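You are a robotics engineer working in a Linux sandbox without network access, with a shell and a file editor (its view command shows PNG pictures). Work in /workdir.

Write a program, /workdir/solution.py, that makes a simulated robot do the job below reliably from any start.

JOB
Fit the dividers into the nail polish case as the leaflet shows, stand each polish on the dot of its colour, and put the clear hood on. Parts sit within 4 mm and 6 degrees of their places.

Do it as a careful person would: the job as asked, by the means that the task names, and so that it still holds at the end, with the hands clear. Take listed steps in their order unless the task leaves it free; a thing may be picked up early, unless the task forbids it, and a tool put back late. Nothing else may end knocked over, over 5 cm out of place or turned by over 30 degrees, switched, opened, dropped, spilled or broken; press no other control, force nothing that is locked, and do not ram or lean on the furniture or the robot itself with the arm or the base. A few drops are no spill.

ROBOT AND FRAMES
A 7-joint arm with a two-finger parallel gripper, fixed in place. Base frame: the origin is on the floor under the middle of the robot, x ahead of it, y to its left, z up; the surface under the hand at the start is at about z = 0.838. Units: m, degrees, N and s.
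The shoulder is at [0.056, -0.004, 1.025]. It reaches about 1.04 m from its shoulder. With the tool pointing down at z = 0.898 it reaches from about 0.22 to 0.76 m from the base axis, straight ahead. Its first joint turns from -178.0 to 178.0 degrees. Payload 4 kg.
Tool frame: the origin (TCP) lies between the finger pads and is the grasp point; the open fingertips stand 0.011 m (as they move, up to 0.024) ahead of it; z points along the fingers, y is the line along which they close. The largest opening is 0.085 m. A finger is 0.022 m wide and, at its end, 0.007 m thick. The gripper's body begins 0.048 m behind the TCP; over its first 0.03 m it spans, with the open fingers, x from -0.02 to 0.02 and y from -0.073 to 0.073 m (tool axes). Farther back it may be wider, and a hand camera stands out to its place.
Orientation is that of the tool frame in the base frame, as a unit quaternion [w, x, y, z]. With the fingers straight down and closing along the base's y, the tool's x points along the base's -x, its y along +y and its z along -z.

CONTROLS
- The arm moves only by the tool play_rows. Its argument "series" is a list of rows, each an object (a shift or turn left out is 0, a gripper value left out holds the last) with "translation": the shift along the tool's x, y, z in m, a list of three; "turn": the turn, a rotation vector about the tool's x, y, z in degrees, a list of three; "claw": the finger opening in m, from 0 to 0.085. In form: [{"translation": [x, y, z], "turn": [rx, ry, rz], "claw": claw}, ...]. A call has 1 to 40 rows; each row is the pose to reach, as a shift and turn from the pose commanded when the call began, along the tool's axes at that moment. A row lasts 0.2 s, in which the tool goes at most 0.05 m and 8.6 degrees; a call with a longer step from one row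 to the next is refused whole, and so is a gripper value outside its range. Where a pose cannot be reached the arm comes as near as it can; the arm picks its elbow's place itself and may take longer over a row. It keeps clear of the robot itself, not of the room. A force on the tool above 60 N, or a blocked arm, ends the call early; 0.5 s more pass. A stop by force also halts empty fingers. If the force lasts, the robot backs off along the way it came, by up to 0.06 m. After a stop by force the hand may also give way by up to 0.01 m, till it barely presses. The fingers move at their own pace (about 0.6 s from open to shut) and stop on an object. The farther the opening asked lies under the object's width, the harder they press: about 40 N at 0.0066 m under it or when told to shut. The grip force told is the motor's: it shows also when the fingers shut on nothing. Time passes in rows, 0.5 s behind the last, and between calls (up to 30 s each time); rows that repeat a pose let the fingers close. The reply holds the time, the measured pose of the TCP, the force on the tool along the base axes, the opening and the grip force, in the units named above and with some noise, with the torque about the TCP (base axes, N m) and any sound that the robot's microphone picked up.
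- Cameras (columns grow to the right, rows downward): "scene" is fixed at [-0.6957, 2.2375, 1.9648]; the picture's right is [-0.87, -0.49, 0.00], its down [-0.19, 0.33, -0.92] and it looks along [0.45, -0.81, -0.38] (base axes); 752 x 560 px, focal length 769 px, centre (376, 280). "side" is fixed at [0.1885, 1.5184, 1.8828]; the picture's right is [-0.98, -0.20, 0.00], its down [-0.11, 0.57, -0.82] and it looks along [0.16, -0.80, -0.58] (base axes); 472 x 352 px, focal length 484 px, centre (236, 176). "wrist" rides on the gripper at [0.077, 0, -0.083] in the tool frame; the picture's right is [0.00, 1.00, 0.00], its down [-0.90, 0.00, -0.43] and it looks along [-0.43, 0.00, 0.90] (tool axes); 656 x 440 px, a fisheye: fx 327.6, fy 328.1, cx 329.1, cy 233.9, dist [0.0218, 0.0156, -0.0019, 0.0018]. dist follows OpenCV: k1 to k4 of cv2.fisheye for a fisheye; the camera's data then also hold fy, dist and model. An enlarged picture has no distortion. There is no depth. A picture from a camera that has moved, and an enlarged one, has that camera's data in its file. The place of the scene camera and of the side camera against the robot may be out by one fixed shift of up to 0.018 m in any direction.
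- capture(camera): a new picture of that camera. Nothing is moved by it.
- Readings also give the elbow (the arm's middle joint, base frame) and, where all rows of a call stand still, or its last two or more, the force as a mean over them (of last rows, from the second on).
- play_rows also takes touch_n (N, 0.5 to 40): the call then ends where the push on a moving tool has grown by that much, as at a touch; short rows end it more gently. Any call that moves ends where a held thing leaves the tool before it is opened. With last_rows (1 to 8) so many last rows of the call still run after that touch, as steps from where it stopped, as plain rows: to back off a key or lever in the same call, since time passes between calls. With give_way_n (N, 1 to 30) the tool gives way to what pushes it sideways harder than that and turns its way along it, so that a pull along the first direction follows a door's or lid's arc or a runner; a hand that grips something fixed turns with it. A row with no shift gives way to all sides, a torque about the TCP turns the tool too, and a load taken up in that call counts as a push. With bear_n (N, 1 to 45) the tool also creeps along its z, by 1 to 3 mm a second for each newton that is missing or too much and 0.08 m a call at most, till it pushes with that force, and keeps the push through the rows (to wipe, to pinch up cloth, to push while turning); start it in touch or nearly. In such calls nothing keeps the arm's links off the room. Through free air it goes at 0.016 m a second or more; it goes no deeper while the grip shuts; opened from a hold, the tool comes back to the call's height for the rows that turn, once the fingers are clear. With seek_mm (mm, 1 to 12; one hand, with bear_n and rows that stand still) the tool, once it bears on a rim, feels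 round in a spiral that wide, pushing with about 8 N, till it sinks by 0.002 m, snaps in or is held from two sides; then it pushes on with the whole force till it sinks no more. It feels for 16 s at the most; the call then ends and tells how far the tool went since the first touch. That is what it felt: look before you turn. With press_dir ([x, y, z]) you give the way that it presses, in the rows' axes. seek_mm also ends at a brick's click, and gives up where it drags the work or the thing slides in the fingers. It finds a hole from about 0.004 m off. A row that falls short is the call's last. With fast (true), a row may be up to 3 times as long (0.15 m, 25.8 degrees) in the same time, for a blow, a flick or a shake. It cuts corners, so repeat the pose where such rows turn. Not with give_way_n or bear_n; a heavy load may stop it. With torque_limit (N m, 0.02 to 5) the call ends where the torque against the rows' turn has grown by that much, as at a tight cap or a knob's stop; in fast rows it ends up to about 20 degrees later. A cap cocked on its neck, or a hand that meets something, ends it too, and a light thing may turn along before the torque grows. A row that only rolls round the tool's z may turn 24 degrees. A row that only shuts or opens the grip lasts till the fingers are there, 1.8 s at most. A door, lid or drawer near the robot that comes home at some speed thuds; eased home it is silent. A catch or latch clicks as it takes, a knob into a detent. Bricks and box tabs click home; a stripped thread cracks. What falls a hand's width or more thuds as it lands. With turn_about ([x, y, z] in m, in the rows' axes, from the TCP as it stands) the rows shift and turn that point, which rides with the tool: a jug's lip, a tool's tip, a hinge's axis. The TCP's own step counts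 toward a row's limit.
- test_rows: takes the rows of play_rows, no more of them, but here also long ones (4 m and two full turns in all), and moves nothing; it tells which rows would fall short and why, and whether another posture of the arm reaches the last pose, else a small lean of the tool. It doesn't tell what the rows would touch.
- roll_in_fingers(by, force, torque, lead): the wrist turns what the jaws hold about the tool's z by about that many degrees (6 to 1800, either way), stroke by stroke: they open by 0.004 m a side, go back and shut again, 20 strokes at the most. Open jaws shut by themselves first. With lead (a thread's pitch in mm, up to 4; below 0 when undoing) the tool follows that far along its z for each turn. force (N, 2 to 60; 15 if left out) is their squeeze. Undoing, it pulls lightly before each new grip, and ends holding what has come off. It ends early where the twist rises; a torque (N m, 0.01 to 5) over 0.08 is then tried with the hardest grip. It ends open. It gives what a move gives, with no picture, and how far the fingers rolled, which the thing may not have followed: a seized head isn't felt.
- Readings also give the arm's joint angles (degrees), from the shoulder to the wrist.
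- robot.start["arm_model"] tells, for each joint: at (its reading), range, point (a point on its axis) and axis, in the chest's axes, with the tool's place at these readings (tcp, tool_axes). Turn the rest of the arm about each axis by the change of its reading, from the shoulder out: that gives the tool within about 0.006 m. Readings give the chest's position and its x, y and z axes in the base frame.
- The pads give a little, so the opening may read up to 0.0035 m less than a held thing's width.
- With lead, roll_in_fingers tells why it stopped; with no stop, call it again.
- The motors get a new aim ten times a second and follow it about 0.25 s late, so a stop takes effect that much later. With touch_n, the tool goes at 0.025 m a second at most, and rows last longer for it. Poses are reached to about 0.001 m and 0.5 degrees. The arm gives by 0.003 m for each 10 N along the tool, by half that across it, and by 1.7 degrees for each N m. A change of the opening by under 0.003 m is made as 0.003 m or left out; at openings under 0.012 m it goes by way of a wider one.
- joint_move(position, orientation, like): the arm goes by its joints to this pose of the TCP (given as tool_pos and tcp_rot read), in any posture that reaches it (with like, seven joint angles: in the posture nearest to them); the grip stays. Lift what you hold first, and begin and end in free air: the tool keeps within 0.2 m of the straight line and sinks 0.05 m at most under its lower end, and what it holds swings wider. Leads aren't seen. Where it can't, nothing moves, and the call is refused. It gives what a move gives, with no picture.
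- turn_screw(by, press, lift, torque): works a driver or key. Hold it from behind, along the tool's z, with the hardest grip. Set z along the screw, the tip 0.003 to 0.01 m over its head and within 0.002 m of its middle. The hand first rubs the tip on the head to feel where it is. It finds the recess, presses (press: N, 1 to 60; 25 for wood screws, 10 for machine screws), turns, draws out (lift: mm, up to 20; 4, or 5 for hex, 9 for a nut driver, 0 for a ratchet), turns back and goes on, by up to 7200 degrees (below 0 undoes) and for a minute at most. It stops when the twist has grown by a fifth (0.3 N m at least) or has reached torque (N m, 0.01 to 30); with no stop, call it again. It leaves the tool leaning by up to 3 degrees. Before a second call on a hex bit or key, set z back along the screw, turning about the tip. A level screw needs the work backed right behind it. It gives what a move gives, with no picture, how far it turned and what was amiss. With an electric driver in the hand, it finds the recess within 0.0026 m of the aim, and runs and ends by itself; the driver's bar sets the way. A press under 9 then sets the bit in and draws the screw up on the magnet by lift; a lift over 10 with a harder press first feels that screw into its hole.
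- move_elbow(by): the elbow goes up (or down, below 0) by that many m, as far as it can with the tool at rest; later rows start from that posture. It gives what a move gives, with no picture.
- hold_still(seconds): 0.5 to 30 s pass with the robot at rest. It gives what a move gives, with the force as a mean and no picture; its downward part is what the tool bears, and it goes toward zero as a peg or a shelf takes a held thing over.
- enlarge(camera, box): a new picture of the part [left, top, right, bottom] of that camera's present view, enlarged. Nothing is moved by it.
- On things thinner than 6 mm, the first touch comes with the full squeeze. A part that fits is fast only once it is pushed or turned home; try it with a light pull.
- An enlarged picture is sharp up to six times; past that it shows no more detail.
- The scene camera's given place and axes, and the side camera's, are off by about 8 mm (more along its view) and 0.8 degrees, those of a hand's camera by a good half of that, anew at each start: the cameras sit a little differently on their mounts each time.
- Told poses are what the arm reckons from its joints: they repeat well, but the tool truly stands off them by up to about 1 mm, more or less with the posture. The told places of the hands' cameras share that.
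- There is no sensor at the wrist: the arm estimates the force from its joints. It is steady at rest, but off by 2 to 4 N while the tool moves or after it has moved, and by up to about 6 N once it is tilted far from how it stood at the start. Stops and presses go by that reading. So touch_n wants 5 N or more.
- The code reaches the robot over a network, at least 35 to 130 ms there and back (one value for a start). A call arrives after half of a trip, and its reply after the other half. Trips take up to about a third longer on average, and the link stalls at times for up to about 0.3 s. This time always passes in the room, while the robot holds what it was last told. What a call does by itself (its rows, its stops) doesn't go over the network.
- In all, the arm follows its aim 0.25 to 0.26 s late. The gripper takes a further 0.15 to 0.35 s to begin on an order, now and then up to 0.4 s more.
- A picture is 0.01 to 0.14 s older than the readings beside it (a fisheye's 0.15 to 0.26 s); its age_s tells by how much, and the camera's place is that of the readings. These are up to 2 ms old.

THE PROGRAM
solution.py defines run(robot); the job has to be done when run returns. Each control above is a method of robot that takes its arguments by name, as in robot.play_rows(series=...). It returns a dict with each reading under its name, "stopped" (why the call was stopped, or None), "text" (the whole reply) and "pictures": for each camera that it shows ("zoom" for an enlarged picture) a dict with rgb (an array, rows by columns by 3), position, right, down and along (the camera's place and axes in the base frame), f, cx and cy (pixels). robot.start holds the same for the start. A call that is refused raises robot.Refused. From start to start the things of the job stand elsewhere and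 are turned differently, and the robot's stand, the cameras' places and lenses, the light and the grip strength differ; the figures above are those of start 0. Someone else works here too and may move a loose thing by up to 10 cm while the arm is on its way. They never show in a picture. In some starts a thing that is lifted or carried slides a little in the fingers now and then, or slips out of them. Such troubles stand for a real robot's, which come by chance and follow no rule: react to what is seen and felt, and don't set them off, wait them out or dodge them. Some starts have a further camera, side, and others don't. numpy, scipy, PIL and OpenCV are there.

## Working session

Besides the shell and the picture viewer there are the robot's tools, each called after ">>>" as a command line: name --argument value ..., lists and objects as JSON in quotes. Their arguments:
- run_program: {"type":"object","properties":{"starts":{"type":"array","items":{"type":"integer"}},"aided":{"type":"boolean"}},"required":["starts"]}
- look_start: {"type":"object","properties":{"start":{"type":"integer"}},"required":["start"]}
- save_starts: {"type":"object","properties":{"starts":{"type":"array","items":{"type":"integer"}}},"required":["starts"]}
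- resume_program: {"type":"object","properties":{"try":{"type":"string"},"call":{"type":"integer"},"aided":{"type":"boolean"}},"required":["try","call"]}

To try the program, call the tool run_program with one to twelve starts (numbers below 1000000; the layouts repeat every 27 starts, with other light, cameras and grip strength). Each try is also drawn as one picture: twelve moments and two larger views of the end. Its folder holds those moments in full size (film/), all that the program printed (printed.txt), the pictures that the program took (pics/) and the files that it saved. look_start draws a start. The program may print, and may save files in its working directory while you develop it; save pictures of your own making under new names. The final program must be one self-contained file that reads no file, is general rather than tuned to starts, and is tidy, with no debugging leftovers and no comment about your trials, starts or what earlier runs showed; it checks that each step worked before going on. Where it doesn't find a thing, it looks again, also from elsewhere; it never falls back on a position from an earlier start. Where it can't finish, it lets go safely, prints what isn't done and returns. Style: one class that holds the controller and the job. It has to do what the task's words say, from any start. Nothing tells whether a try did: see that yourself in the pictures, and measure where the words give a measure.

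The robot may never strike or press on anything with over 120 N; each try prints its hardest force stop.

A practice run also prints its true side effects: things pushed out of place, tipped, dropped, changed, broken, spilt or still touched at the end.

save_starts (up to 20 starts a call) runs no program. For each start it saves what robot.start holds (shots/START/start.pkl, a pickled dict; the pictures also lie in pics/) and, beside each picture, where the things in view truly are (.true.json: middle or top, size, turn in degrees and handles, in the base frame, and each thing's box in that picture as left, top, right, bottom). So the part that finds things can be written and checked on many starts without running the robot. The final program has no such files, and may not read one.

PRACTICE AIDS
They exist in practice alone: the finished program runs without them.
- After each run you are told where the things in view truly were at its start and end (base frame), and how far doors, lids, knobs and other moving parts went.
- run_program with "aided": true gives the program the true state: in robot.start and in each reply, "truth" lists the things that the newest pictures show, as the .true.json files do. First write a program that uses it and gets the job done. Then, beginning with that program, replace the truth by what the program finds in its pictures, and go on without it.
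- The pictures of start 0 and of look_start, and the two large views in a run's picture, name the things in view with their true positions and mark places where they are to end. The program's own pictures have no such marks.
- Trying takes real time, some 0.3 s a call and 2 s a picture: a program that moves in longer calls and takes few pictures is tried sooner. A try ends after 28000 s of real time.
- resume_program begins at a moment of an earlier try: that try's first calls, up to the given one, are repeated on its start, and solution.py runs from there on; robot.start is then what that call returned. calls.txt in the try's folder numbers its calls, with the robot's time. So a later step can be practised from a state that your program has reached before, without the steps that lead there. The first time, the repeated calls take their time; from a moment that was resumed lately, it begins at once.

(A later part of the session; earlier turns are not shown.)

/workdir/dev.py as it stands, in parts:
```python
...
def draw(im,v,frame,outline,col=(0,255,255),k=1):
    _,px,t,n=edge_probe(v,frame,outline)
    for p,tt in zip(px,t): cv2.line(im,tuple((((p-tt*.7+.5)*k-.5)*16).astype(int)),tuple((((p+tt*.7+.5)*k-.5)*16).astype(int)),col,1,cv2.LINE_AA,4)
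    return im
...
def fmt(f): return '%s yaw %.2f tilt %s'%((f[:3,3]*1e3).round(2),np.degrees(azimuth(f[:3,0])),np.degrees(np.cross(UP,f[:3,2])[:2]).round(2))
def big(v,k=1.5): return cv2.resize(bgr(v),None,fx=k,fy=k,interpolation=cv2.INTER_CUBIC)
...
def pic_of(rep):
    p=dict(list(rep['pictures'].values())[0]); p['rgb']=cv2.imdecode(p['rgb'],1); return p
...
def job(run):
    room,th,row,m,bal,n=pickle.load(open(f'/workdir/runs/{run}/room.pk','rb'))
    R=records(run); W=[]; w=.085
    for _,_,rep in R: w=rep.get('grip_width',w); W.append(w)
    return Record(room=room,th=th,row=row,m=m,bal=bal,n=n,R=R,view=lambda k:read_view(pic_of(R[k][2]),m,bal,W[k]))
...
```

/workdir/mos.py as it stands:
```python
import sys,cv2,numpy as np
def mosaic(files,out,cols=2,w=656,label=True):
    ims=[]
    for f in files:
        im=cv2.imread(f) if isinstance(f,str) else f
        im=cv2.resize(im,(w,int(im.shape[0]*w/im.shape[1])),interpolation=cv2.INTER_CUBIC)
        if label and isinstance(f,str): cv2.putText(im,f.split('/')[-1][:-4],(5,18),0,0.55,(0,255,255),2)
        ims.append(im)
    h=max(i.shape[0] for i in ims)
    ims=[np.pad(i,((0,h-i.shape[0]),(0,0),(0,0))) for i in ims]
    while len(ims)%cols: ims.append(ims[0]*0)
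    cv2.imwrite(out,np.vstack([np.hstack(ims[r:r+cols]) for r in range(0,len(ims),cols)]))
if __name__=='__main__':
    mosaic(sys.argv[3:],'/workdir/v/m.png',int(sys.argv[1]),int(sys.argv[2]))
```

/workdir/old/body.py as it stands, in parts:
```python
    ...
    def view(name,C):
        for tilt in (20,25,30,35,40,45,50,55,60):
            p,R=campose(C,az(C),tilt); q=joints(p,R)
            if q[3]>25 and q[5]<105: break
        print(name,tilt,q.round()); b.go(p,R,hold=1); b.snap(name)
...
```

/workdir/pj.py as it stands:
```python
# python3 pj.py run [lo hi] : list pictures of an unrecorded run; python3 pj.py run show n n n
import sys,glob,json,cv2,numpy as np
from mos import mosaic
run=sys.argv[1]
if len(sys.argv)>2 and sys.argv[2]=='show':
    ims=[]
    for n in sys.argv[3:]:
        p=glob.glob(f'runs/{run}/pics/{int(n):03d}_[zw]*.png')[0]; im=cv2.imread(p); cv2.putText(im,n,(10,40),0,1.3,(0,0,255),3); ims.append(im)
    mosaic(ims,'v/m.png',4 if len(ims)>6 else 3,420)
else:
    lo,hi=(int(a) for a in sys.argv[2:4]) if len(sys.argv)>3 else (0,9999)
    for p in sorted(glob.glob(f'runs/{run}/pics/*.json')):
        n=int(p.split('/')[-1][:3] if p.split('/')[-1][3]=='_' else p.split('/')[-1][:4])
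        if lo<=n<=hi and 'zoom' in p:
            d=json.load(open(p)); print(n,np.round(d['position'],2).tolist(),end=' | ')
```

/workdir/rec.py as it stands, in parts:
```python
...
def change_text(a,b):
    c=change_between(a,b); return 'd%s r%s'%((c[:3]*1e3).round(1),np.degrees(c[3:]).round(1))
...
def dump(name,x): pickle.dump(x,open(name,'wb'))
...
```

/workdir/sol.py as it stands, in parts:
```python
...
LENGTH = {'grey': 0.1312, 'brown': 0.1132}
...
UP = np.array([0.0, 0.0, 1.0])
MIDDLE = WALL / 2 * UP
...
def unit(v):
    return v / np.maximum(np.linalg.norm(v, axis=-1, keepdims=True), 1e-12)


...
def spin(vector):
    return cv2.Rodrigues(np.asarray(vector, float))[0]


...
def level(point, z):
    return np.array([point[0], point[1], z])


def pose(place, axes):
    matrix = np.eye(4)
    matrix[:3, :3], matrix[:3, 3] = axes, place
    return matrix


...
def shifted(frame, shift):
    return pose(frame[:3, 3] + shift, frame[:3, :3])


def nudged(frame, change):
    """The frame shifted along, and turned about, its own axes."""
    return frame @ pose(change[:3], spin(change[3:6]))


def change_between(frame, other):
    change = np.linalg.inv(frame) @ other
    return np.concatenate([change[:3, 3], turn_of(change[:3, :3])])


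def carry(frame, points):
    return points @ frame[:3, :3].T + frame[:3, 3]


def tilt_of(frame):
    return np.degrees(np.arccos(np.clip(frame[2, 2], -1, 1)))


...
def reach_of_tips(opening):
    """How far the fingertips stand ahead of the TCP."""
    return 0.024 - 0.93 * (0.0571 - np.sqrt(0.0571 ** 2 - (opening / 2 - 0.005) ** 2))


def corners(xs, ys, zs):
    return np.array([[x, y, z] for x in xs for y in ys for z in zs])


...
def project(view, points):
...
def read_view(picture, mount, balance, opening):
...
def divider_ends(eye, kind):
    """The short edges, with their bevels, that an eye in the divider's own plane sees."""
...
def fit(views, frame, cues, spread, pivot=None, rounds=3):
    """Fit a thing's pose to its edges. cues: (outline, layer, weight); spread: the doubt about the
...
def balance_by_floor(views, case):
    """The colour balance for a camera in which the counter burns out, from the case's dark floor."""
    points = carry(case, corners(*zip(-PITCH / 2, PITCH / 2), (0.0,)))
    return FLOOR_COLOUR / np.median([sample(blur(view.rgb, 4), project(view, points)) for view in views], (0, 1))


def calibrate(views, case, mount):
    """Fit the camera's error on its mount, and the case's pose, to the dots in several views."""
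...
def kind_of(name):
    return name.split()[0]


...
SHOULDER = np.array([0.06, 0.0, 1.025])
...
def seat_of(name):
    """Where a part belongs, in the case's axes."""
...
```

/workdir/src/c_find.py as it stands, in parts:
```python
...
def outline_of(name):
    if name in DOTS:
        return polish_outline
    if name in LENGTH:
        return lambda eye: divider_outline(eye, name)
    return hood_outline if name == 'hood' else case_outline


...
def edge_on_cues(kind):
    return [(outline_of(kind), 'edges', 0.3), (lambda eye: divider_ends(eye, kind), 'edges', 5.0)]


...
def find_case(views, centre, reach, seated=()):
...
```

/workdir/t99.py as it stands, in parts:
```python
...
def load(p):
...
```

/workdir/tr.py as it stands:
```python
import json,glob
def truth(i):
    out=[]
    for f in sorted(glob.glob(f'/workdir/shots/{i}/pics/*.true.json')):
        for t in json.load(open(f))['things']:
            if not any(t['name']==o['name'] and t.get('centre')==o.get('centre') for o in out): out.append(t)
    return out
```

View /workdir/v/m.png

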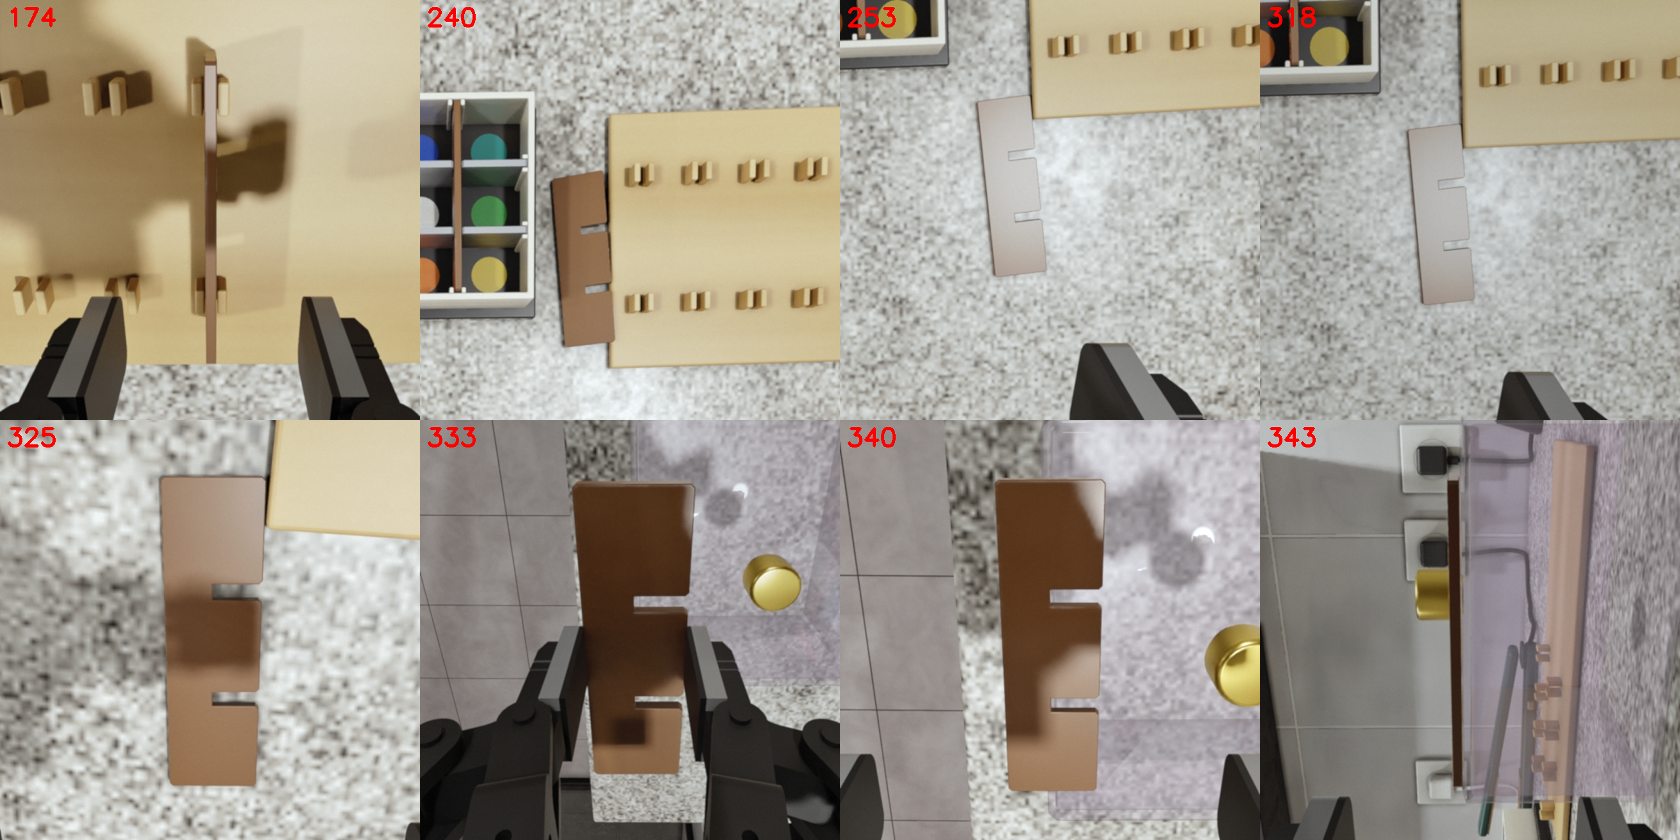

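```bash
cd /workdir && python3 pj.py 036_start207 60 400; echo; python3 - <<'E'
import re
L=[l.split() for l in open('runs/036_start209/calls.txt')]
print(''.join({'play_rows':'p','capture':'C','enlarge':'z','joint_move':'J'}.get(l[3],'?') for l in L))
E
python3 pj.py 036_start209 0 110
```

```text
70 [0.48, 0.23, 1.27] | 72 [0.48, 0.01, 1.27] | 75 [0.61, 0.12, 1.27] | 78 [0.52, 0.17, 1.27] | 80 [0.52, -0.05, 1.27] | 83 [0.65, 0.06, 1.27] | 86 [0.72, -0.34, 1.05] | 94 [0.55, -0.26, 1.05] | 95 [0.55, -0.26, 1.05] | 106 [0.5, -0.12, 1.17] | 108 [0.5, -0.26, 1.17] | 109 [0.5, -0.26, 1.17] | 111 [0.72, -0.38, 1.05] | 157 [0.44, -0.07, 1.27] | 159 [0.5, -0.12, 1.17] | 161 [0.5, -0.26, 1.17] | 162 [0.5, -0.26, 1.17] | 164 [0.55, -0.27, 1.27] | 166 [0.55, -0.49, 1.27] | 169 [0.67, -0.38, 1.27] | 172 [0.48, 0.23, 1.27] | 174 [0.48, 0.01, 1.27] | 176 [0.61, 0.12, 1.27] | 179 [0.52, 0.17, 1.27] | 181 [0.52, -0.05, 1.27] | 183 [0.65, 0.06, 1.27] | 186 [0.72, -0.38, 1.05] | 193 [0.51, -0.25, 1.05] | 194 [0.51, -0.25, 1.05] | 197 [0.51, -0.25, 1.06] | 198 [0.51, -0.25, 1.06] | 204 [0.51, -0.24, 1.06] | 205 [0.51, -0.24, 1.06] | 212 [0.51, -0.24, 1.06] | 213 [0.51, -0.24, 1.06] | 219 [0.51, -0.24, 1.06] | 220 [0.51, -0.24, 1.06] | 227 [0.51, -0.24, 1.06] | 228 [0.51, -0.24, 1.06] | 234 [0.51, -0.24, 1.06] | 235 [0.51, -0.24, 1.06] | 242 [0.51, -0.24, 1.06] | 243 [0.51, -0.24, 1.06] | 249 [0.51, -0.24, 1.06] | 250 [0.51, -0.24, 1.06] | 256 [0.51, -0.24, 1.06] | 257 [0.51, -0.24, 1.06] | 265 [0.71, -0.38, 1.05] | 273 [0.71, -0.38, 1.06] | 308 [0.44, -0.06, 1.27] | 310 [0.5, -0.11, 1.17] | 312 [0.5, -0.25, 1.17] | 313 [0.5, -0.25, 1.17] | 315 [0.48, 0.23, 1.27] | 318 [0.48, 0.01, 1.27] | 320 [0.61, 0.12, 1.27] | 322 [0.52, 0.17, 1.27] | 324 [0.52, -0.05, 1.27] | 326 [0.65, 0.06, 1.27] |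 329 [0.72, -0.38, 1.05] | 336 [0.51, -0.25, 1.05] | 337 [0.51, -0.25, 1.05] | 346 [0.5, -0.11, 1.17] | 348 [0.5, -0.25, 1.17] | 349 [0.5, -0.25, 1.17] | 351 [0.71, -0.42, 1.06] | 392 [0.44, -0.06, 1.27] | 394 [0.5, -0.11, 1.17] | 396 [0.5, -0.25, 1.17] | 397 [0.5, -0.25, 1.17] | 399 [0.55, -0.3, 1.27] | 
ppppppJCpCpCpzpzpzpzpzpzpzpzppJCpCpCpCpCpCpJCpCpCpCpCpCpCpCpzpzpzpzpzpzpzppppppzzpppppppzpzzpzppppppzzpppppppzpzzpzppppppzzpppppppzpzzpzppppppzppppppzpzppppppzzpppppzzpppppppzpzzpzppppppzzppppppzzpzppppppzzppppppzzppzpppppppzzppppppzzpzppppppzzppppppzzpzppppppzzppppppzzpzpppppppzzppppppzzpzppppppzzppppppzzpzppppppzzppppppzzpzppppppzzppppppzzpzpzzpzppppppzzppppppzz
17 [0.27, 0.49, 1.24] | 20 [0.55, 0.2, 1.24] | 22 [0.44, 0.29, 1.08] | 25 [0.47, 0.42, 1.13] | 27 [0.35, 0.44, 1.11] | 30 [0.51, 0.31, 1.09] | 32 [0.48, 0.4, 1.13] | 35 [0.35, 0.37, 1.08] | 77 [0.17, 0.54, 1.27] | 79 [0.32, 0.38, 1.27] | 82 [0.34, 0.55, 1.27] | 85 [0.04, 0.6, 1.27] | 87 [0.2, 0.44, 1.27] | 89 [0.2, 0.6, 1.27] | 92 [0.61, 0.33, 1.04] | 100 [0.52, 0.35, 1.04] | 101 [0.52, 0.35, 1.04] | 
```

```bash
cd /workdir && python3 pj.py 036_start207 show 164 186 193 194 197 198 204 205 256 257 336 337
```

```text
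(no output)
```

View /workdir/v/m.png

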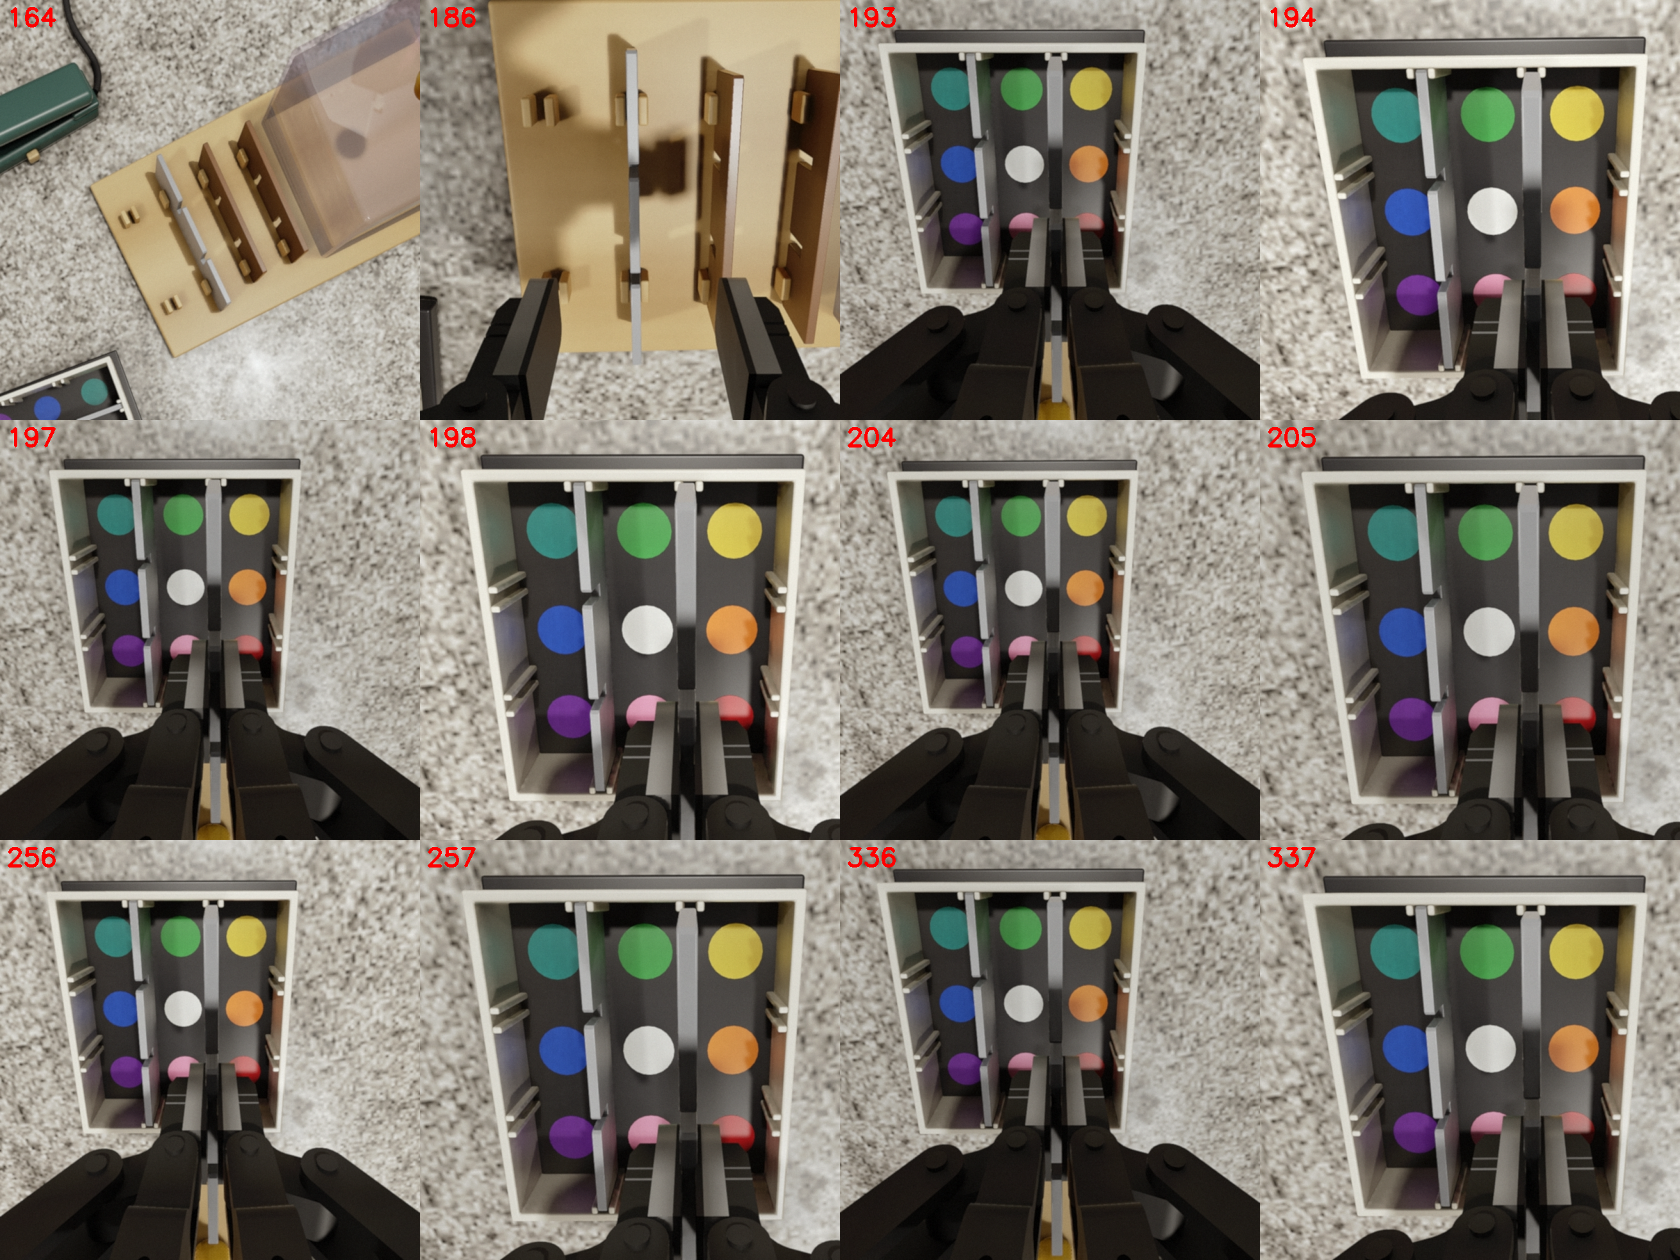

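```bash
cd /workdir && cat >> dev.py <<'E'
import json
def plain(run):
    """An unrecorded run, from its saved pictures."""
    P={int(os.path.basename(p).split('_')[0]):p for p in glob.glob(f'/workdir/runs/{run}/pics/*_[zw]*.json')}
    def pic(n):
        d=json.load(open(P[n])); d['rgb']=cv2.imread(P[n][:-4]+'png')[:,:,::-1].copy(); return d
    f=f'/workdir/v/plain_{run}.pk'
    if not os.path.exists(f):
        Z=sorted(n for n in P if 'zoom' in P[n]); first=Z[0]; nxt=min(n for n in P if n>first and 'wrist' in P[n]); ov=pic(max(n for n in P if n<first))
        bal=1/np.median(ov['rgb'][ov['rgb'].min(-1)>90],0); v=read_view(ov,np.zeros(6),bal,.085)
        case=find_case([v],level(v.place,0)+.1*unit(level(v.place-SHOULDER,0)),.15)[0][1]
        V=[read_view(pic(n),np.zeros(6),bal,.085) for n in Z if n<nxt]; m,case=calibrate(V,case,np.zeros(6))
        if bal.min()<1/235: bal=balance_by_floor(V,case)
        pickle.dump((m,bal,case),open(f,'wb'))
    m,bal,case=pickle.load(open(f,'rb'))
    return Record(m=m,bal=bal,case=case,P=P,pic=pic,view=lambda n,w=.085:read_view(pic(n),m,bal,w))
E
cat > t102.py <<'E'
from dev import *
J=plain('036_start207'); ims=[]
v0=J.view(193,.004)
goal=shifted(J.case@seat_of('grey 2'),.075*UP)
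H=np.linalg.inv(v0.tool)@goal; print(fmt(H))
for n in (193,197,336):
    v=J.view(n,.004); frame=v.tool@H
    across=v.tool[:3,1]; clear=v.clear.copy(); width=.004
    gap = project(v, carry(v.tool, corners((-0.085, 0.03), (-width / 2 - 0.0004, width / 2 + 0.0004), (-0.005, 0.03))))
    cv2.fillConvexPoly(clear, cv2.convexHull(gap.round().astype(np.int32)), 1); w=Record(**{**vars(v),'clear':clear})
    ahead = unit(np.cross(across, UP)); pivot = pose(carry(v.tool, (reach_of_tips(width) - 0.01) * UP), np.column_stack([ahead, across, np.cross(ahead, across)]))
    im=big(v,2)
    for drop,col in zip((0,.008,.014),((0,255,0),(0,255,255),(0,0,255))):
        f,s=fit([w],shifted(frame,-drop*UP),edge_on_cues('grey'),[0.8,0.3,4,0.2,1.5,0.3],pivot); print(n,drop,round(s,2),change_text(frame,f))
        i2=draw(im.copy(),w,f,lambda e:divider_ends(e,'grey'),col,2); c=int(project(v,v.tool[:3,3])[0]*2); ims.append(i2[:,c-90:c+90])
cv2.imwrite('v/m.png',np.hstack(ims))
E
python3 t102.py
```

```text
[-2.48 -0.52 36.1 ] yaw -0.18 tilt [-0.03  4.68]
193 0 0.57 d[ 0.7 -0.1 -1.8] r[ 0.  -0.8  0. ]
193 0.008 0.46 d[ 0.5 -0.1 -9.1] r[-0.  -0.6  0. ]
193 0.014 0.47 d[ 0.5 -0.1 -9.1] r[-0.  -0.6  0. ]
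197 0 0.77 d[ 0.7 -0.1 -2.1] r[-0.  -3.4  0. ]
197 0.008 0.48 d[-0.5 -0.2 -7.9] r[ 0.   0.8 -0. ]
197 0.014 0.43 d[-1.  -0.2 -8.4] r[-0.   1.4 -0. ]
336 0 0.69 d[-0.4 -0.2 -0.7] r[0.  0.3 0.1]
336 0.008 0.7 d[-0.5 -0.1 -0.8] r[0.  0.3 0. ]
336 0.014 0.55 d[  0.4  -0.1 -13.5] r[-0.   0.2  0. ]
```

View /workdir/v/m.png

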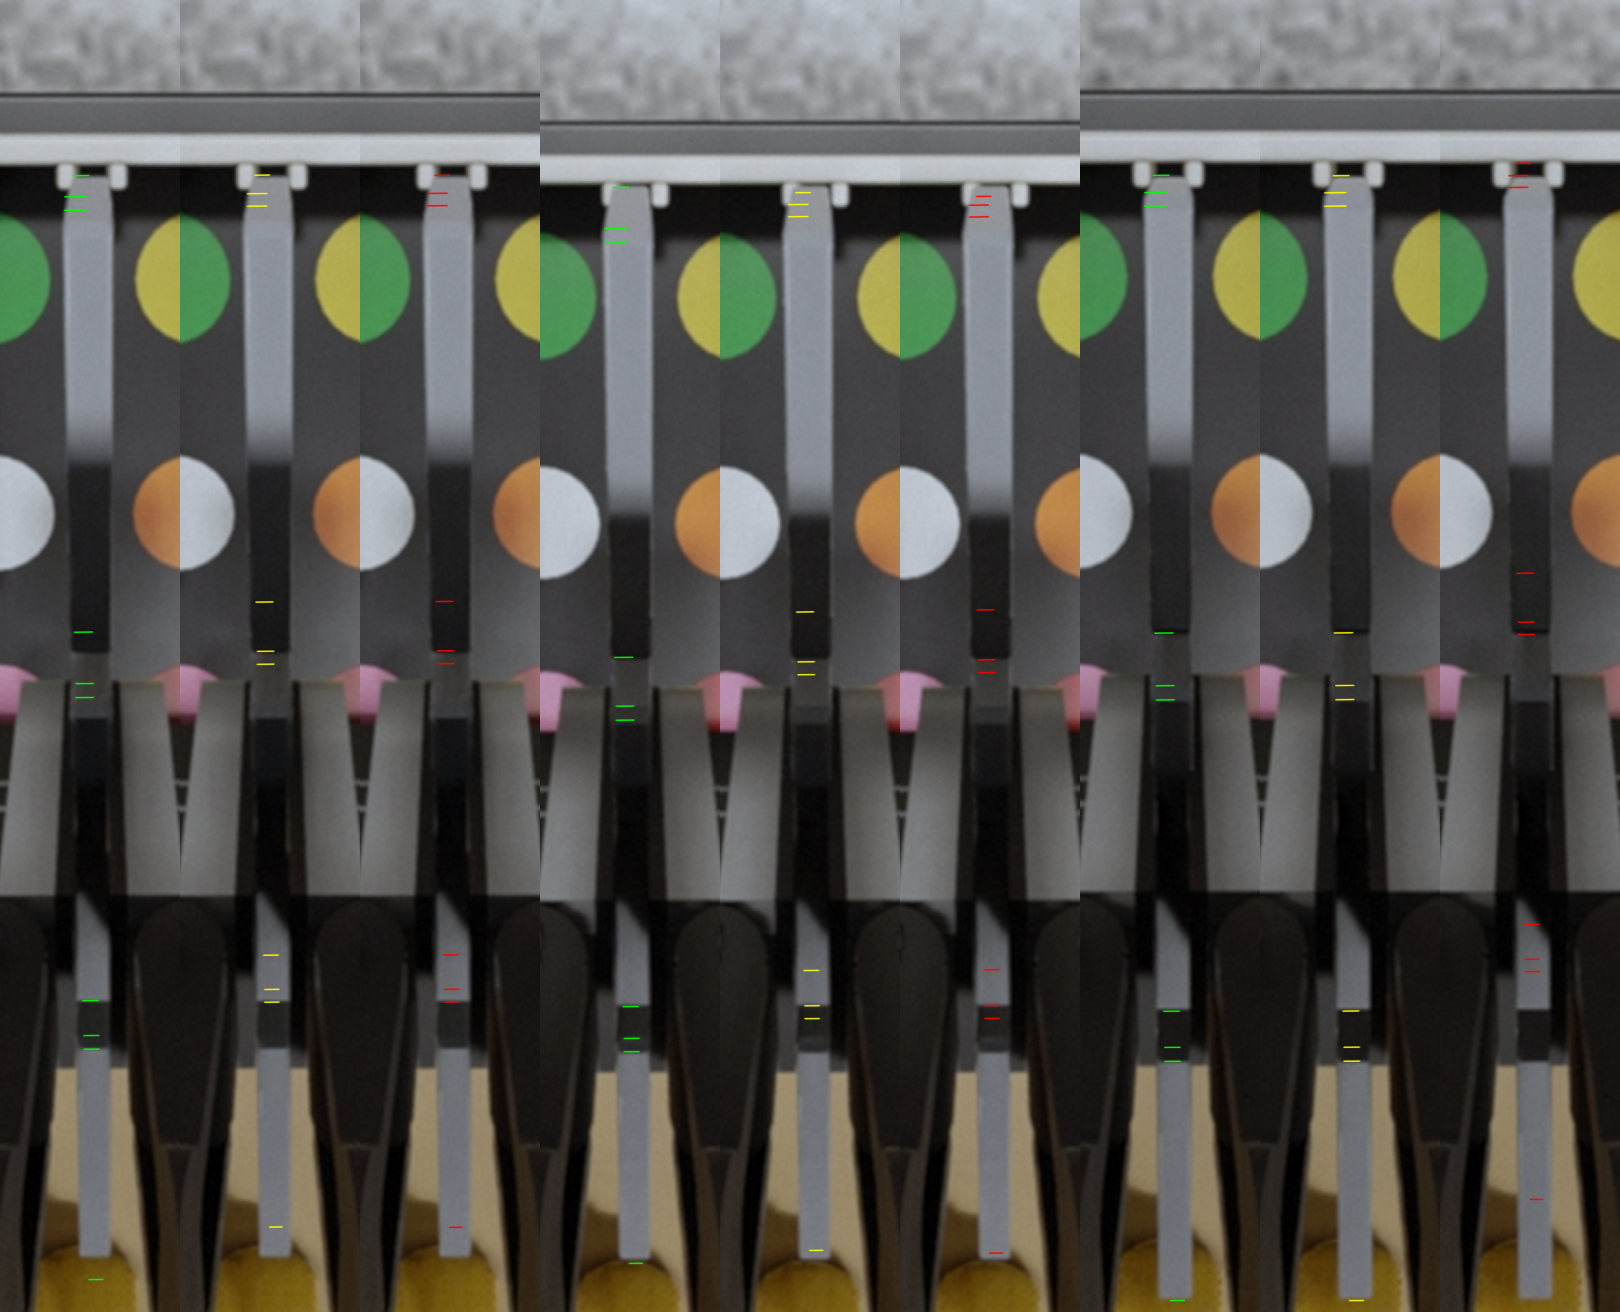

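```bash
cd /workdir && cat t95.py; cat sl.py; ls -d runs/*/ | wc -l; ls runs/*/rec.pk | cut -d/ -f2 | tr '\n' ' '; grep -h "in hand \(grey\|brown\)" runs/035_start196/log.txt | head -5
```

```text
from dev import *
import re
def parse(l):
    m=re.search(r'\[\s*([-\d.]+)\s+([-\d.]+)\s+([-\d.]+)\s*\] yaw (\S+) tilt \[\s*([-\d.]+)\s+([-\d.]+)\s*\]\s*$',l); v=list(map(float,m.groups()))
    a,b=np.radians(v[4:6]); z=np.array([b,-a,np.sqrt(max(0,1-a*a-b*b))]); return pose(np.array(v[:3])/1e3,along(unit(z)))
if __name__=='__main__':
  for run in sys.argv[1:]:
    J=job(run)
    for l in open(f'runs/{run}/log.txt'):
        m=re.match(r'\[(\d+)\] in hand (\w+) (\S+)',l)
        if not m or m.group(2) not in DOTS: continue
        k,name=int(m.group(1)),m.group(2); f=parse(l); v=J.view(k); w=0.016 if J.R[k-1][2]['grip_width']<.02 else .0296
        if tilt_of(f)>20: continue
        t=[t for t in J.R[k][2]['truth'] if name in t['name']][0]
        g,s=find_held(v,name,f,w)
        if t['tilt']>3 or tilt_of(g)>3 or s<.5: print(run[-3:],k,name,w,'was',m.group(3),'now %.2f'%s,axis_err(g,t))
"""true movement of held parts in the hand, per carry"""
from ev import *
def tool_of(rep):
    w,x,y,z=rep['tcp_rot']; return pose(rep['tool_pos'],Rotation.from_quat([x,y,z,w]).as_matrix())
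for run in sys.argv[1:]:
    R=records(run); cur=None; out=[]
    for n,(name,kw,rep) in enumerate(R):
        if 'tcp_rot' not in rep or 'truth' not in rep: continue
        T=tool_of(rep); hold=rep['grip_force']>8 and rep['grip_width']>.002
        ts=[t for t in rep['truth'] if ('polish' in t['name'] or 'divider' in t['name'] or 'hood' in t['name']) and 'board' not in t['name'] and 'case' not in t['name']]
        if hold and cur is None and ts:
            t=min(ts,key=lambda t:np.linalg.norm(T[:3,3]+.03*T[:3,2]-t['centre'])); cur=[t['name'],n,carry(np.linalg.inv(T),np.array(t['centre'])),np.zeros(3),rep['grip_force'],rep['t']]; ev=[]
        elif cur:
            c=[t for t in ts if t['name']==cur[0]]
            if hold and c:
                p=min((carry(np.linalg.inv(T),np.array(t['centre']))-cur[2] for t in c),key=np.linalg.norm)*1e3
                if np.linalg.norm(p-cur[3])>2: ev.append('%d:%s(lean %.0f,t+%.0f)'%(n,p.round(1),180-tilt_of(T),rep['t']-cur[5])); cur[3]=p
            if not hold:
                if 'left the tool' in (rep.get('stopped') or ''): ev.append('OUT at %d t+%.1f'%(n,rep['t']-cur[5]))
                out.append('%s@%d %s'%(cur[0].replace(' nail polish','').replace(' divider',''),cur[1],' '.join(ev)) if ev else '.'); F=cur[4]; cur=None
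    print(run,'grip',F if out else '',' | '.join(out))
164
010_start0 010_start1 010_start2 010_start3 010_start5 010_start6 010_start7 010_start8 010_start9 011_start10 011_start12 011_start24 011_start26 011_start6 012_start11 012_start13 012_start14 012_start15 012_start16 012_start17 012_start18 012_start19 012_start20 012_start21 012_start26 012_start4 013_start10 013_start15 013_start22 013_start23 013_start24 013_start25 013_start3 013_start5 013_start6 013_start8 014_start22 016_start29 016_start30 018_start78 019_start81 019_start82 019_start83 019_start84 019_start87 019_start88 019_start90 021_start111 028_start177 034_start111 034_start182 034_start190 034_start191 034_start192 034_start193 034_start194 034_start195 035_start111 035_start182 035_start196 035_start197 035_start198 035_start199 035_start200 035_start201 [76] in hand grey 1 0.825 d[ 1.   0.1 -0.6] r[0.  0.3 0. ] [561.   50.6 925.8] yaw 88.3 tilt [ 0.4 -0. ]
[163] in hand grey 2 0.8829 d[ 0.   0.1 -0.8] r[ 0. -0.  0.] [521.3  50.7 926.2] yaw 88.0 tilt [-0.  0.]
[184] in hand brown 1 0.7669 d[0.5 0.1 0.7] r[ 0.  -0.1  0. ] [540.4  26.2 924.9] yaw -1.7 tilt [-0.   0.3]
[221] in hand brown 2 0.7298 d[0.8 0.2 1.1] r[ 0.  -0.8 -0. ] [542.2  73.3 923.6] yaw -1.9 tilt [0.1 0.7]
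[228] in hand brown 2 0.7299 d[-0.   0.1 -1.5] r[ 0.  0. -0.] [541.5  72.5 926.8] yaw -1.9 tilt [-0.1  0. ]
```

```bash
cd /workdir && cat > t103.py <<'E'
# dataset of in-hand divider views
from dev import *
import re
def parse(l):
    m=re.search(r'\[\s*([-\d.]+)\s+([-\d.]+)\s+([-\d.]+)\s*\] yaw (\S+) tilt \[\s*([-\d.]+)\s+([-\d.]+)\s*\]\s*$',l); v=list(map(float,m.groups()))
    return pose(np.array(v[:3])/1e3,spin(np.radians([v[4],v[5],0]))@spin(np.radians(v[3])*UP))
D=[]
for run in sorted(os.path.basename(p) for p in glob.glob('runs/03[45]_*')):
    J=job(run)
    for l in open(f'runs/{run}/log.txt'):
        m=re.match(r'\[(\d+)\] in hand (grey|brown) \d (\S+)',l)
        if not m: continue
        k=int(m.group(1))
        if J.R[k-1][2].get('grip_width',0)>.01: continue
        f=parse(l); T=[t for t in J.R[k][2]['truth'] if m.group(2) in t['name']]
        if not T: continue
        t=min(T,key=lambda t:np.linalg.norm(carry(f,MIDDLE)-t['centre']))
        D.append(dict(run=run,k=k,kind=m.group(2),f=f,s=float(m.group(3)),t=t,rep={'pictures':J.R[k][2]['pictures']},m=J.m,bal=J.bal))
pickle.dump(D,open('v/inhand.pk','wb'))
for d in D:
    e=(carry(d['f'],MIDDLE)-d['t']['centre'])@d['f'][:3,:3]*1e3
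    if abs(e[2])>2.5 or d['t']['tilt']>1 or tilt_of(d['f'])>1.5: print(d['run'],d['k'],d['kind'],d['s'],e.round(1),round(tilt_of(d['f']),1),d['t']['tilt'])
print(len(D))
E
python3 t103.py
```

```text
034_start182 224 brown 0.7525 [ 0.7 -0.5  3.5] 0.5 0
034_start190 295 brown 0.788 [-0.4  0.8 -1.1] 0.9 3
034_start190 298 brown 0.7928 [-0.   1.3 -1.1] 0.3 2
034_start192 147 grey 0.3768 [-5.5 -0.1 -4.6] 0.4 7
034_start192 154 grey 0.4694 [-4.1  0.3 -4.9] 0.1 12
034_start192 161 grey 0.3197 [-4.  -0.2 -5.6] 2.3 12
034_start192 333 brown 0.4531 [-0.4 -0.3  0.1] 8.1 7
034_start192 340 brown 0.5093 [-0.1  0.1 -0.2] 0.6 2
034_start192 416 brown 0.5384 [ 1.2 -0.2  6.3] 0.8 0
034_start192 419 brown 0.5806 [ 0.7 -0.2  9.3] 0.9 1
034_start192 426 brown 0.4863 [ 1.1 -0.5 10.9] 0.9 2
034_start192 433 brown 0.6211 [0.6 0.1 8.9] 0.1 1
034_start192 440 brown 0.6027 [ 1.8 -0.5 12. ] 1.1 1
034_start192 447 brown 0.5252 [ 1.4 -0.9  8.6] 1.3 3
034_start192 454 brown 0.5397 [ 1.9 -0.6  2.6] 1.6 2
034_start192 457 brown 0.4932 [ 2.1 -0.5  2.8] 0.1 4
034_start192 464 brown 0.5562 [ 1.3 -0.4  2.7] 0.9 5
034_start192 471 brown 0.5945 [ 1.8 -0.7  3.5] 0.2 4
034_start192 478 brown 0.6596 [ 2.  -1.3  3.6] 0.2 5
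034_start192 487 brown 0.5122 [ 1.6 -0.3  3.6] 0.5 5
034_start192 618 brown 0.4685 [-0.9 -0.3 -2. ] 1.5 0
034_start194 217 grey 0.7655 [4.  0.5 2.2] 1.7 1
034_start194 224 grey 0.7869 [ 4.3 -0.3  3.5] 0.4 1
034_start194 231 grey 0.7968 [3.9 0.6 3. ] 1.0 3
035_start196 221 brown 0.7298 [-0.5 -0.8 -9.4] 0.7 0
035_start196 228 brown 0.7299 [-0.5 -0.5 -7.2] 0.1 1
035_start196 235 brown 0.7254 [-0.8 -0.5 -7. ] 0.2 1
035_start196 242 brown 0.7709 [-1.1 -0.5 -6. ] 0.6 0
035_start200 286 brown 0.8529 [-0.4 -0.6 -1.1] 0.6 2
035_start200 289 brown 0.8344 [-0.1 -0.1 -1. ] 0.3 2
119
```

```bash
cd /workdir && cat > t104.py <<'E'
from dev import *
D=pickle.load(open('v/inhand.pk','rb'))
def opened(v,width=.004):
    clear=v.clear.copy(); gap = project(v, carry(v.tool, corners((-0.085, 0.03), (-width / 2 - 0.0004, width / 2 + 0.0004), (-0.005, 0.03))))
    cv2.fillConvexPoly(clear, cv2.convexHull(gap.round().astype(np.int32)), 1); return Record(**{**vars(v),'clear':clear})
def vw(d): return read_view(pic_of(d['rep']),d['m'],d['bal'],.0035)
if __name__=='__main__':
  ims=[]
  for d in D:
    if (d['run'][-3:],d['k']) in [('196',184),('196',221),('194',217),('192',147),('192',416),('192',440),('182',224),('190',295),('192',618)]:
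        v=vw(d); f=d['f']; g=shifted(f,d['t']['centre']-carry(f,MIDDLE)); im=cv2.convertScaleAbs(np.sqrt(big(v,2)*255.))
        ol=lambda e:divider_ends(e,d['kind'])
        draw(im,opened(v,.03),nudged(f,[0,.005,0,0,0,0]),ol,(0,0,255),2); draw(im,opened(v,.03),nudged(g,[0,-.005,0,0,0,0]),ol,(0,255,0),2)
        c=int(project(v,v.tool[:3,3])[0]*2); im=im[:,c-90:c+90].copy(); cv2.putText(im,d['run'][-3:]+' %d'%d['k'],(5,30),0,.9,(0,0,255),2); ims.append(im)
  cv2.imwrite('v/m.png',np.hstack(ims))
E
python3 t104.py
```

```text
(no output)
```

View /workdir/v/m.png

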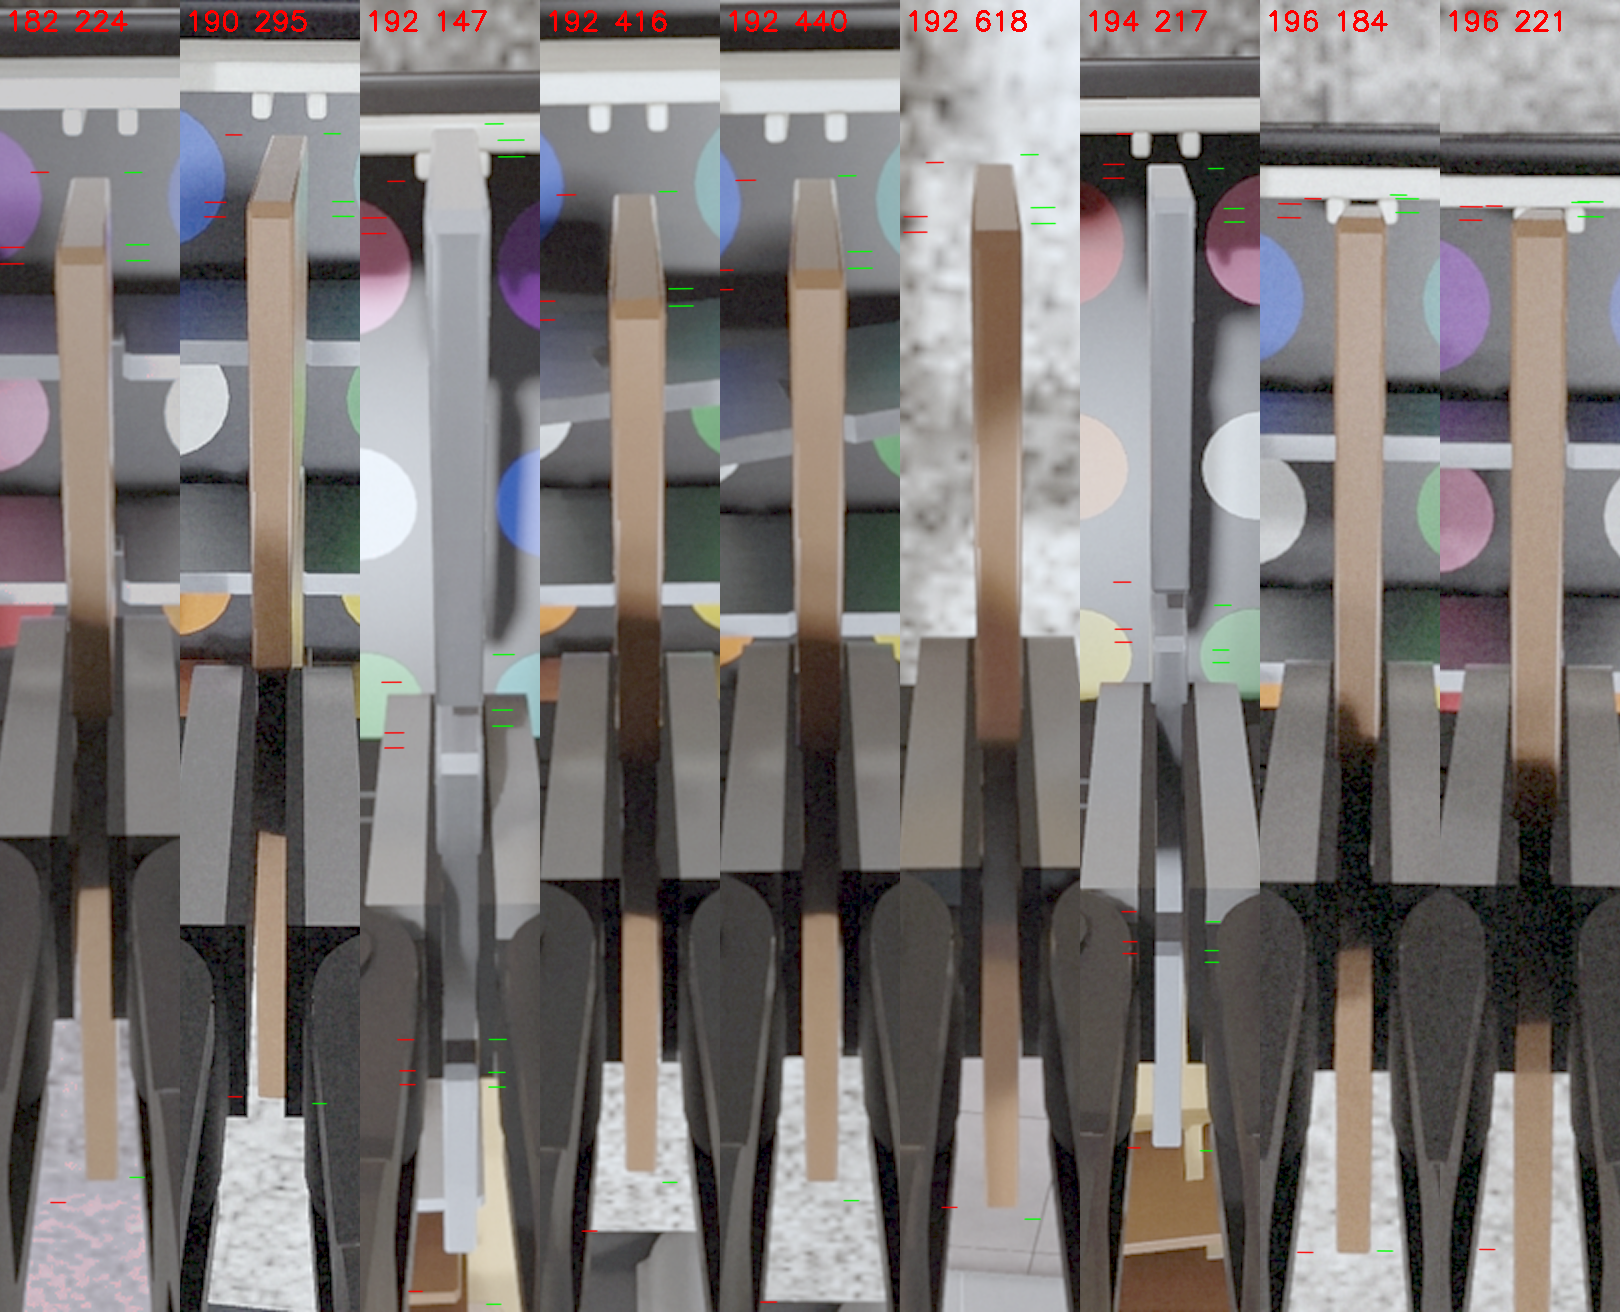

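```bash
cd /workdir && cat > t105.py <<'E'
from t104 import *
old=find_held
def ends2(eye,kind):
    e=divider_ends(eye,kind); e[:,6]=np.sign(e[:,0]); return e
def cues2(kind): return [(outline_of(kind),'edges',.3),(lambda e:ends2(e,kind),'edges',5.)]+[(lambda e:ends2(e,kind)[3:],kind,5.)]*(kind=='brown')
def variant(starts,wide,pen):
    def go(view,name,frame,width):
        v=opened(view); across=v.tool[:3,1]; ahead=unit(np.cross(across,UP)); kind=kind_of(name)
        pivot=pose(carry(v.tool,(reach_of_tips(width)-.01)*UP),np.column_stack([ahead,across,np.cross(ahead,across)]))
        found=[fit([v],frame,cues2(kind),[.8,.3,4,.2,1.5,.3],pivot)]
        for drop,swing in starts:
            g=shifted(nudged(pivot,[0,0,0,0,np.radians(swing),0])@np.linalg.inv(pivot)@frame,-drop*UP)
            f,s=fit([v],g,cues2(kind),wide,pivot); found.append((f,s-pen))
        return max(found,key=lambda i:i[1])
    return go
VAR={'old':old,'a':variant(list(product((0,.007,.014),(-5,0,5))),[2,.3,4,.2,2.5,.3],.1),
 'b':variant(list(product((0,.007,.014),(-5,0,5))),[2,.3,4,.2,2.5,.3],.06),
 'c':variant(list(product((0,.005,.01,.015),(-7,-3.5,0,3.5,7))),[1.5,.3,2.5,.2,1.5,.3],.08)}
P=[(0,0,0),(0,4,0),(0,9,0),(0,2,3.5),(0,2,-3.5),(0,4,7),(3,0,0),(-3,0,0)]
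def good(d):
    e=(carry(d['f'],MIDDLE)-d['t']['centre'])@d['f'][:3,:3]*1e3
    return abs(e[2])<2 and abs(e[0])<1.5 and d['t']['tilt']<=1 and tilt_of(d['f'])<1.2
if __name__=='__main__':
  for name in sys.argv[1:]:
    go=VAR[name]; S={k:np.zeros(len(P),int) for k in LENGTH}; N=Counter(); t0=time.time(); hard=[]
    for d in [d for d in D if good(d)][::2]:
        v=vw(d); f=d['f']; N[d['kind']]+=1
        for i,(x,z,a) in enumerate(P):
            pv=pose(.024*UP,np.eye(3)); prior=nudged(f@pv,[x/1e3,0,z/1e3,0,np.radians(a),0])@np.linalg.inv(pv)
            g,s=go(v,d['kind'],prior,.004); c=change_between(f,g)
            S[d['kind']][i]+=abs(c[0])<.0008 and abs(c[2])<.0025 and abs(c[4])<np.radians(1.5)
    for d in D:
        if not good(d):
            g,s=go(vw(d),d['kind'],d['f'],.004); e=(carry(g,MIDDLE)-d['t']['centre'])@g[:3,:3]*1e3
            hard.append(abs(e[0])<1.6 and abs(e[2])<2.6 and abs(tilt_of(g)-d['t']['tilt'])<2)
    print(name,dict(N),S,'hard',''.join('+' if h else '-' for h in hard),round(time.time()-t0),flush=True)
E
export OMP_NUM_THREADS=1; (timeout 570 python3 t105.py old c &  timeout 570 python3 t105.py a b; wait)
```

```text
old {'grey': 14, 'brown': 30} {'grey': array([14, 14, 13,  4,  9,  0,  0,  0]), 'brown': array([30, 30, 14,  1,  0,  0,  0,  0])} hard --+---++---+--------+----+----++ 20
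a {'grey': 14, 'brown': 30} {'grey': array([14, 14, 13,  9, 12, 12,  0, 11]), 'brown': array([30, 30, 27,  9,  3, 26, 22, 21])} hard +-+---+++-++--+-+++++----+----++ 62
b {'grey': 14, 'brown': 30} {'grey': array([13, 13, 11, 11, 11, 12,  1, 12]), 'brown': array([30, 30, 27, 25, 23, 26, 23, 21])} hard +-+---+++-++-++++++++---++----++ 63
c {'grey': 14, 'brown': 30} {'grey': array([14, 13, 12, 11, 12, 14,  0, 11]), 'brown': array([30, 30, 28, 20, 16, 26, 19, 23])} hard +-+---+++-++--+-++-++-+--+----++ 119
```

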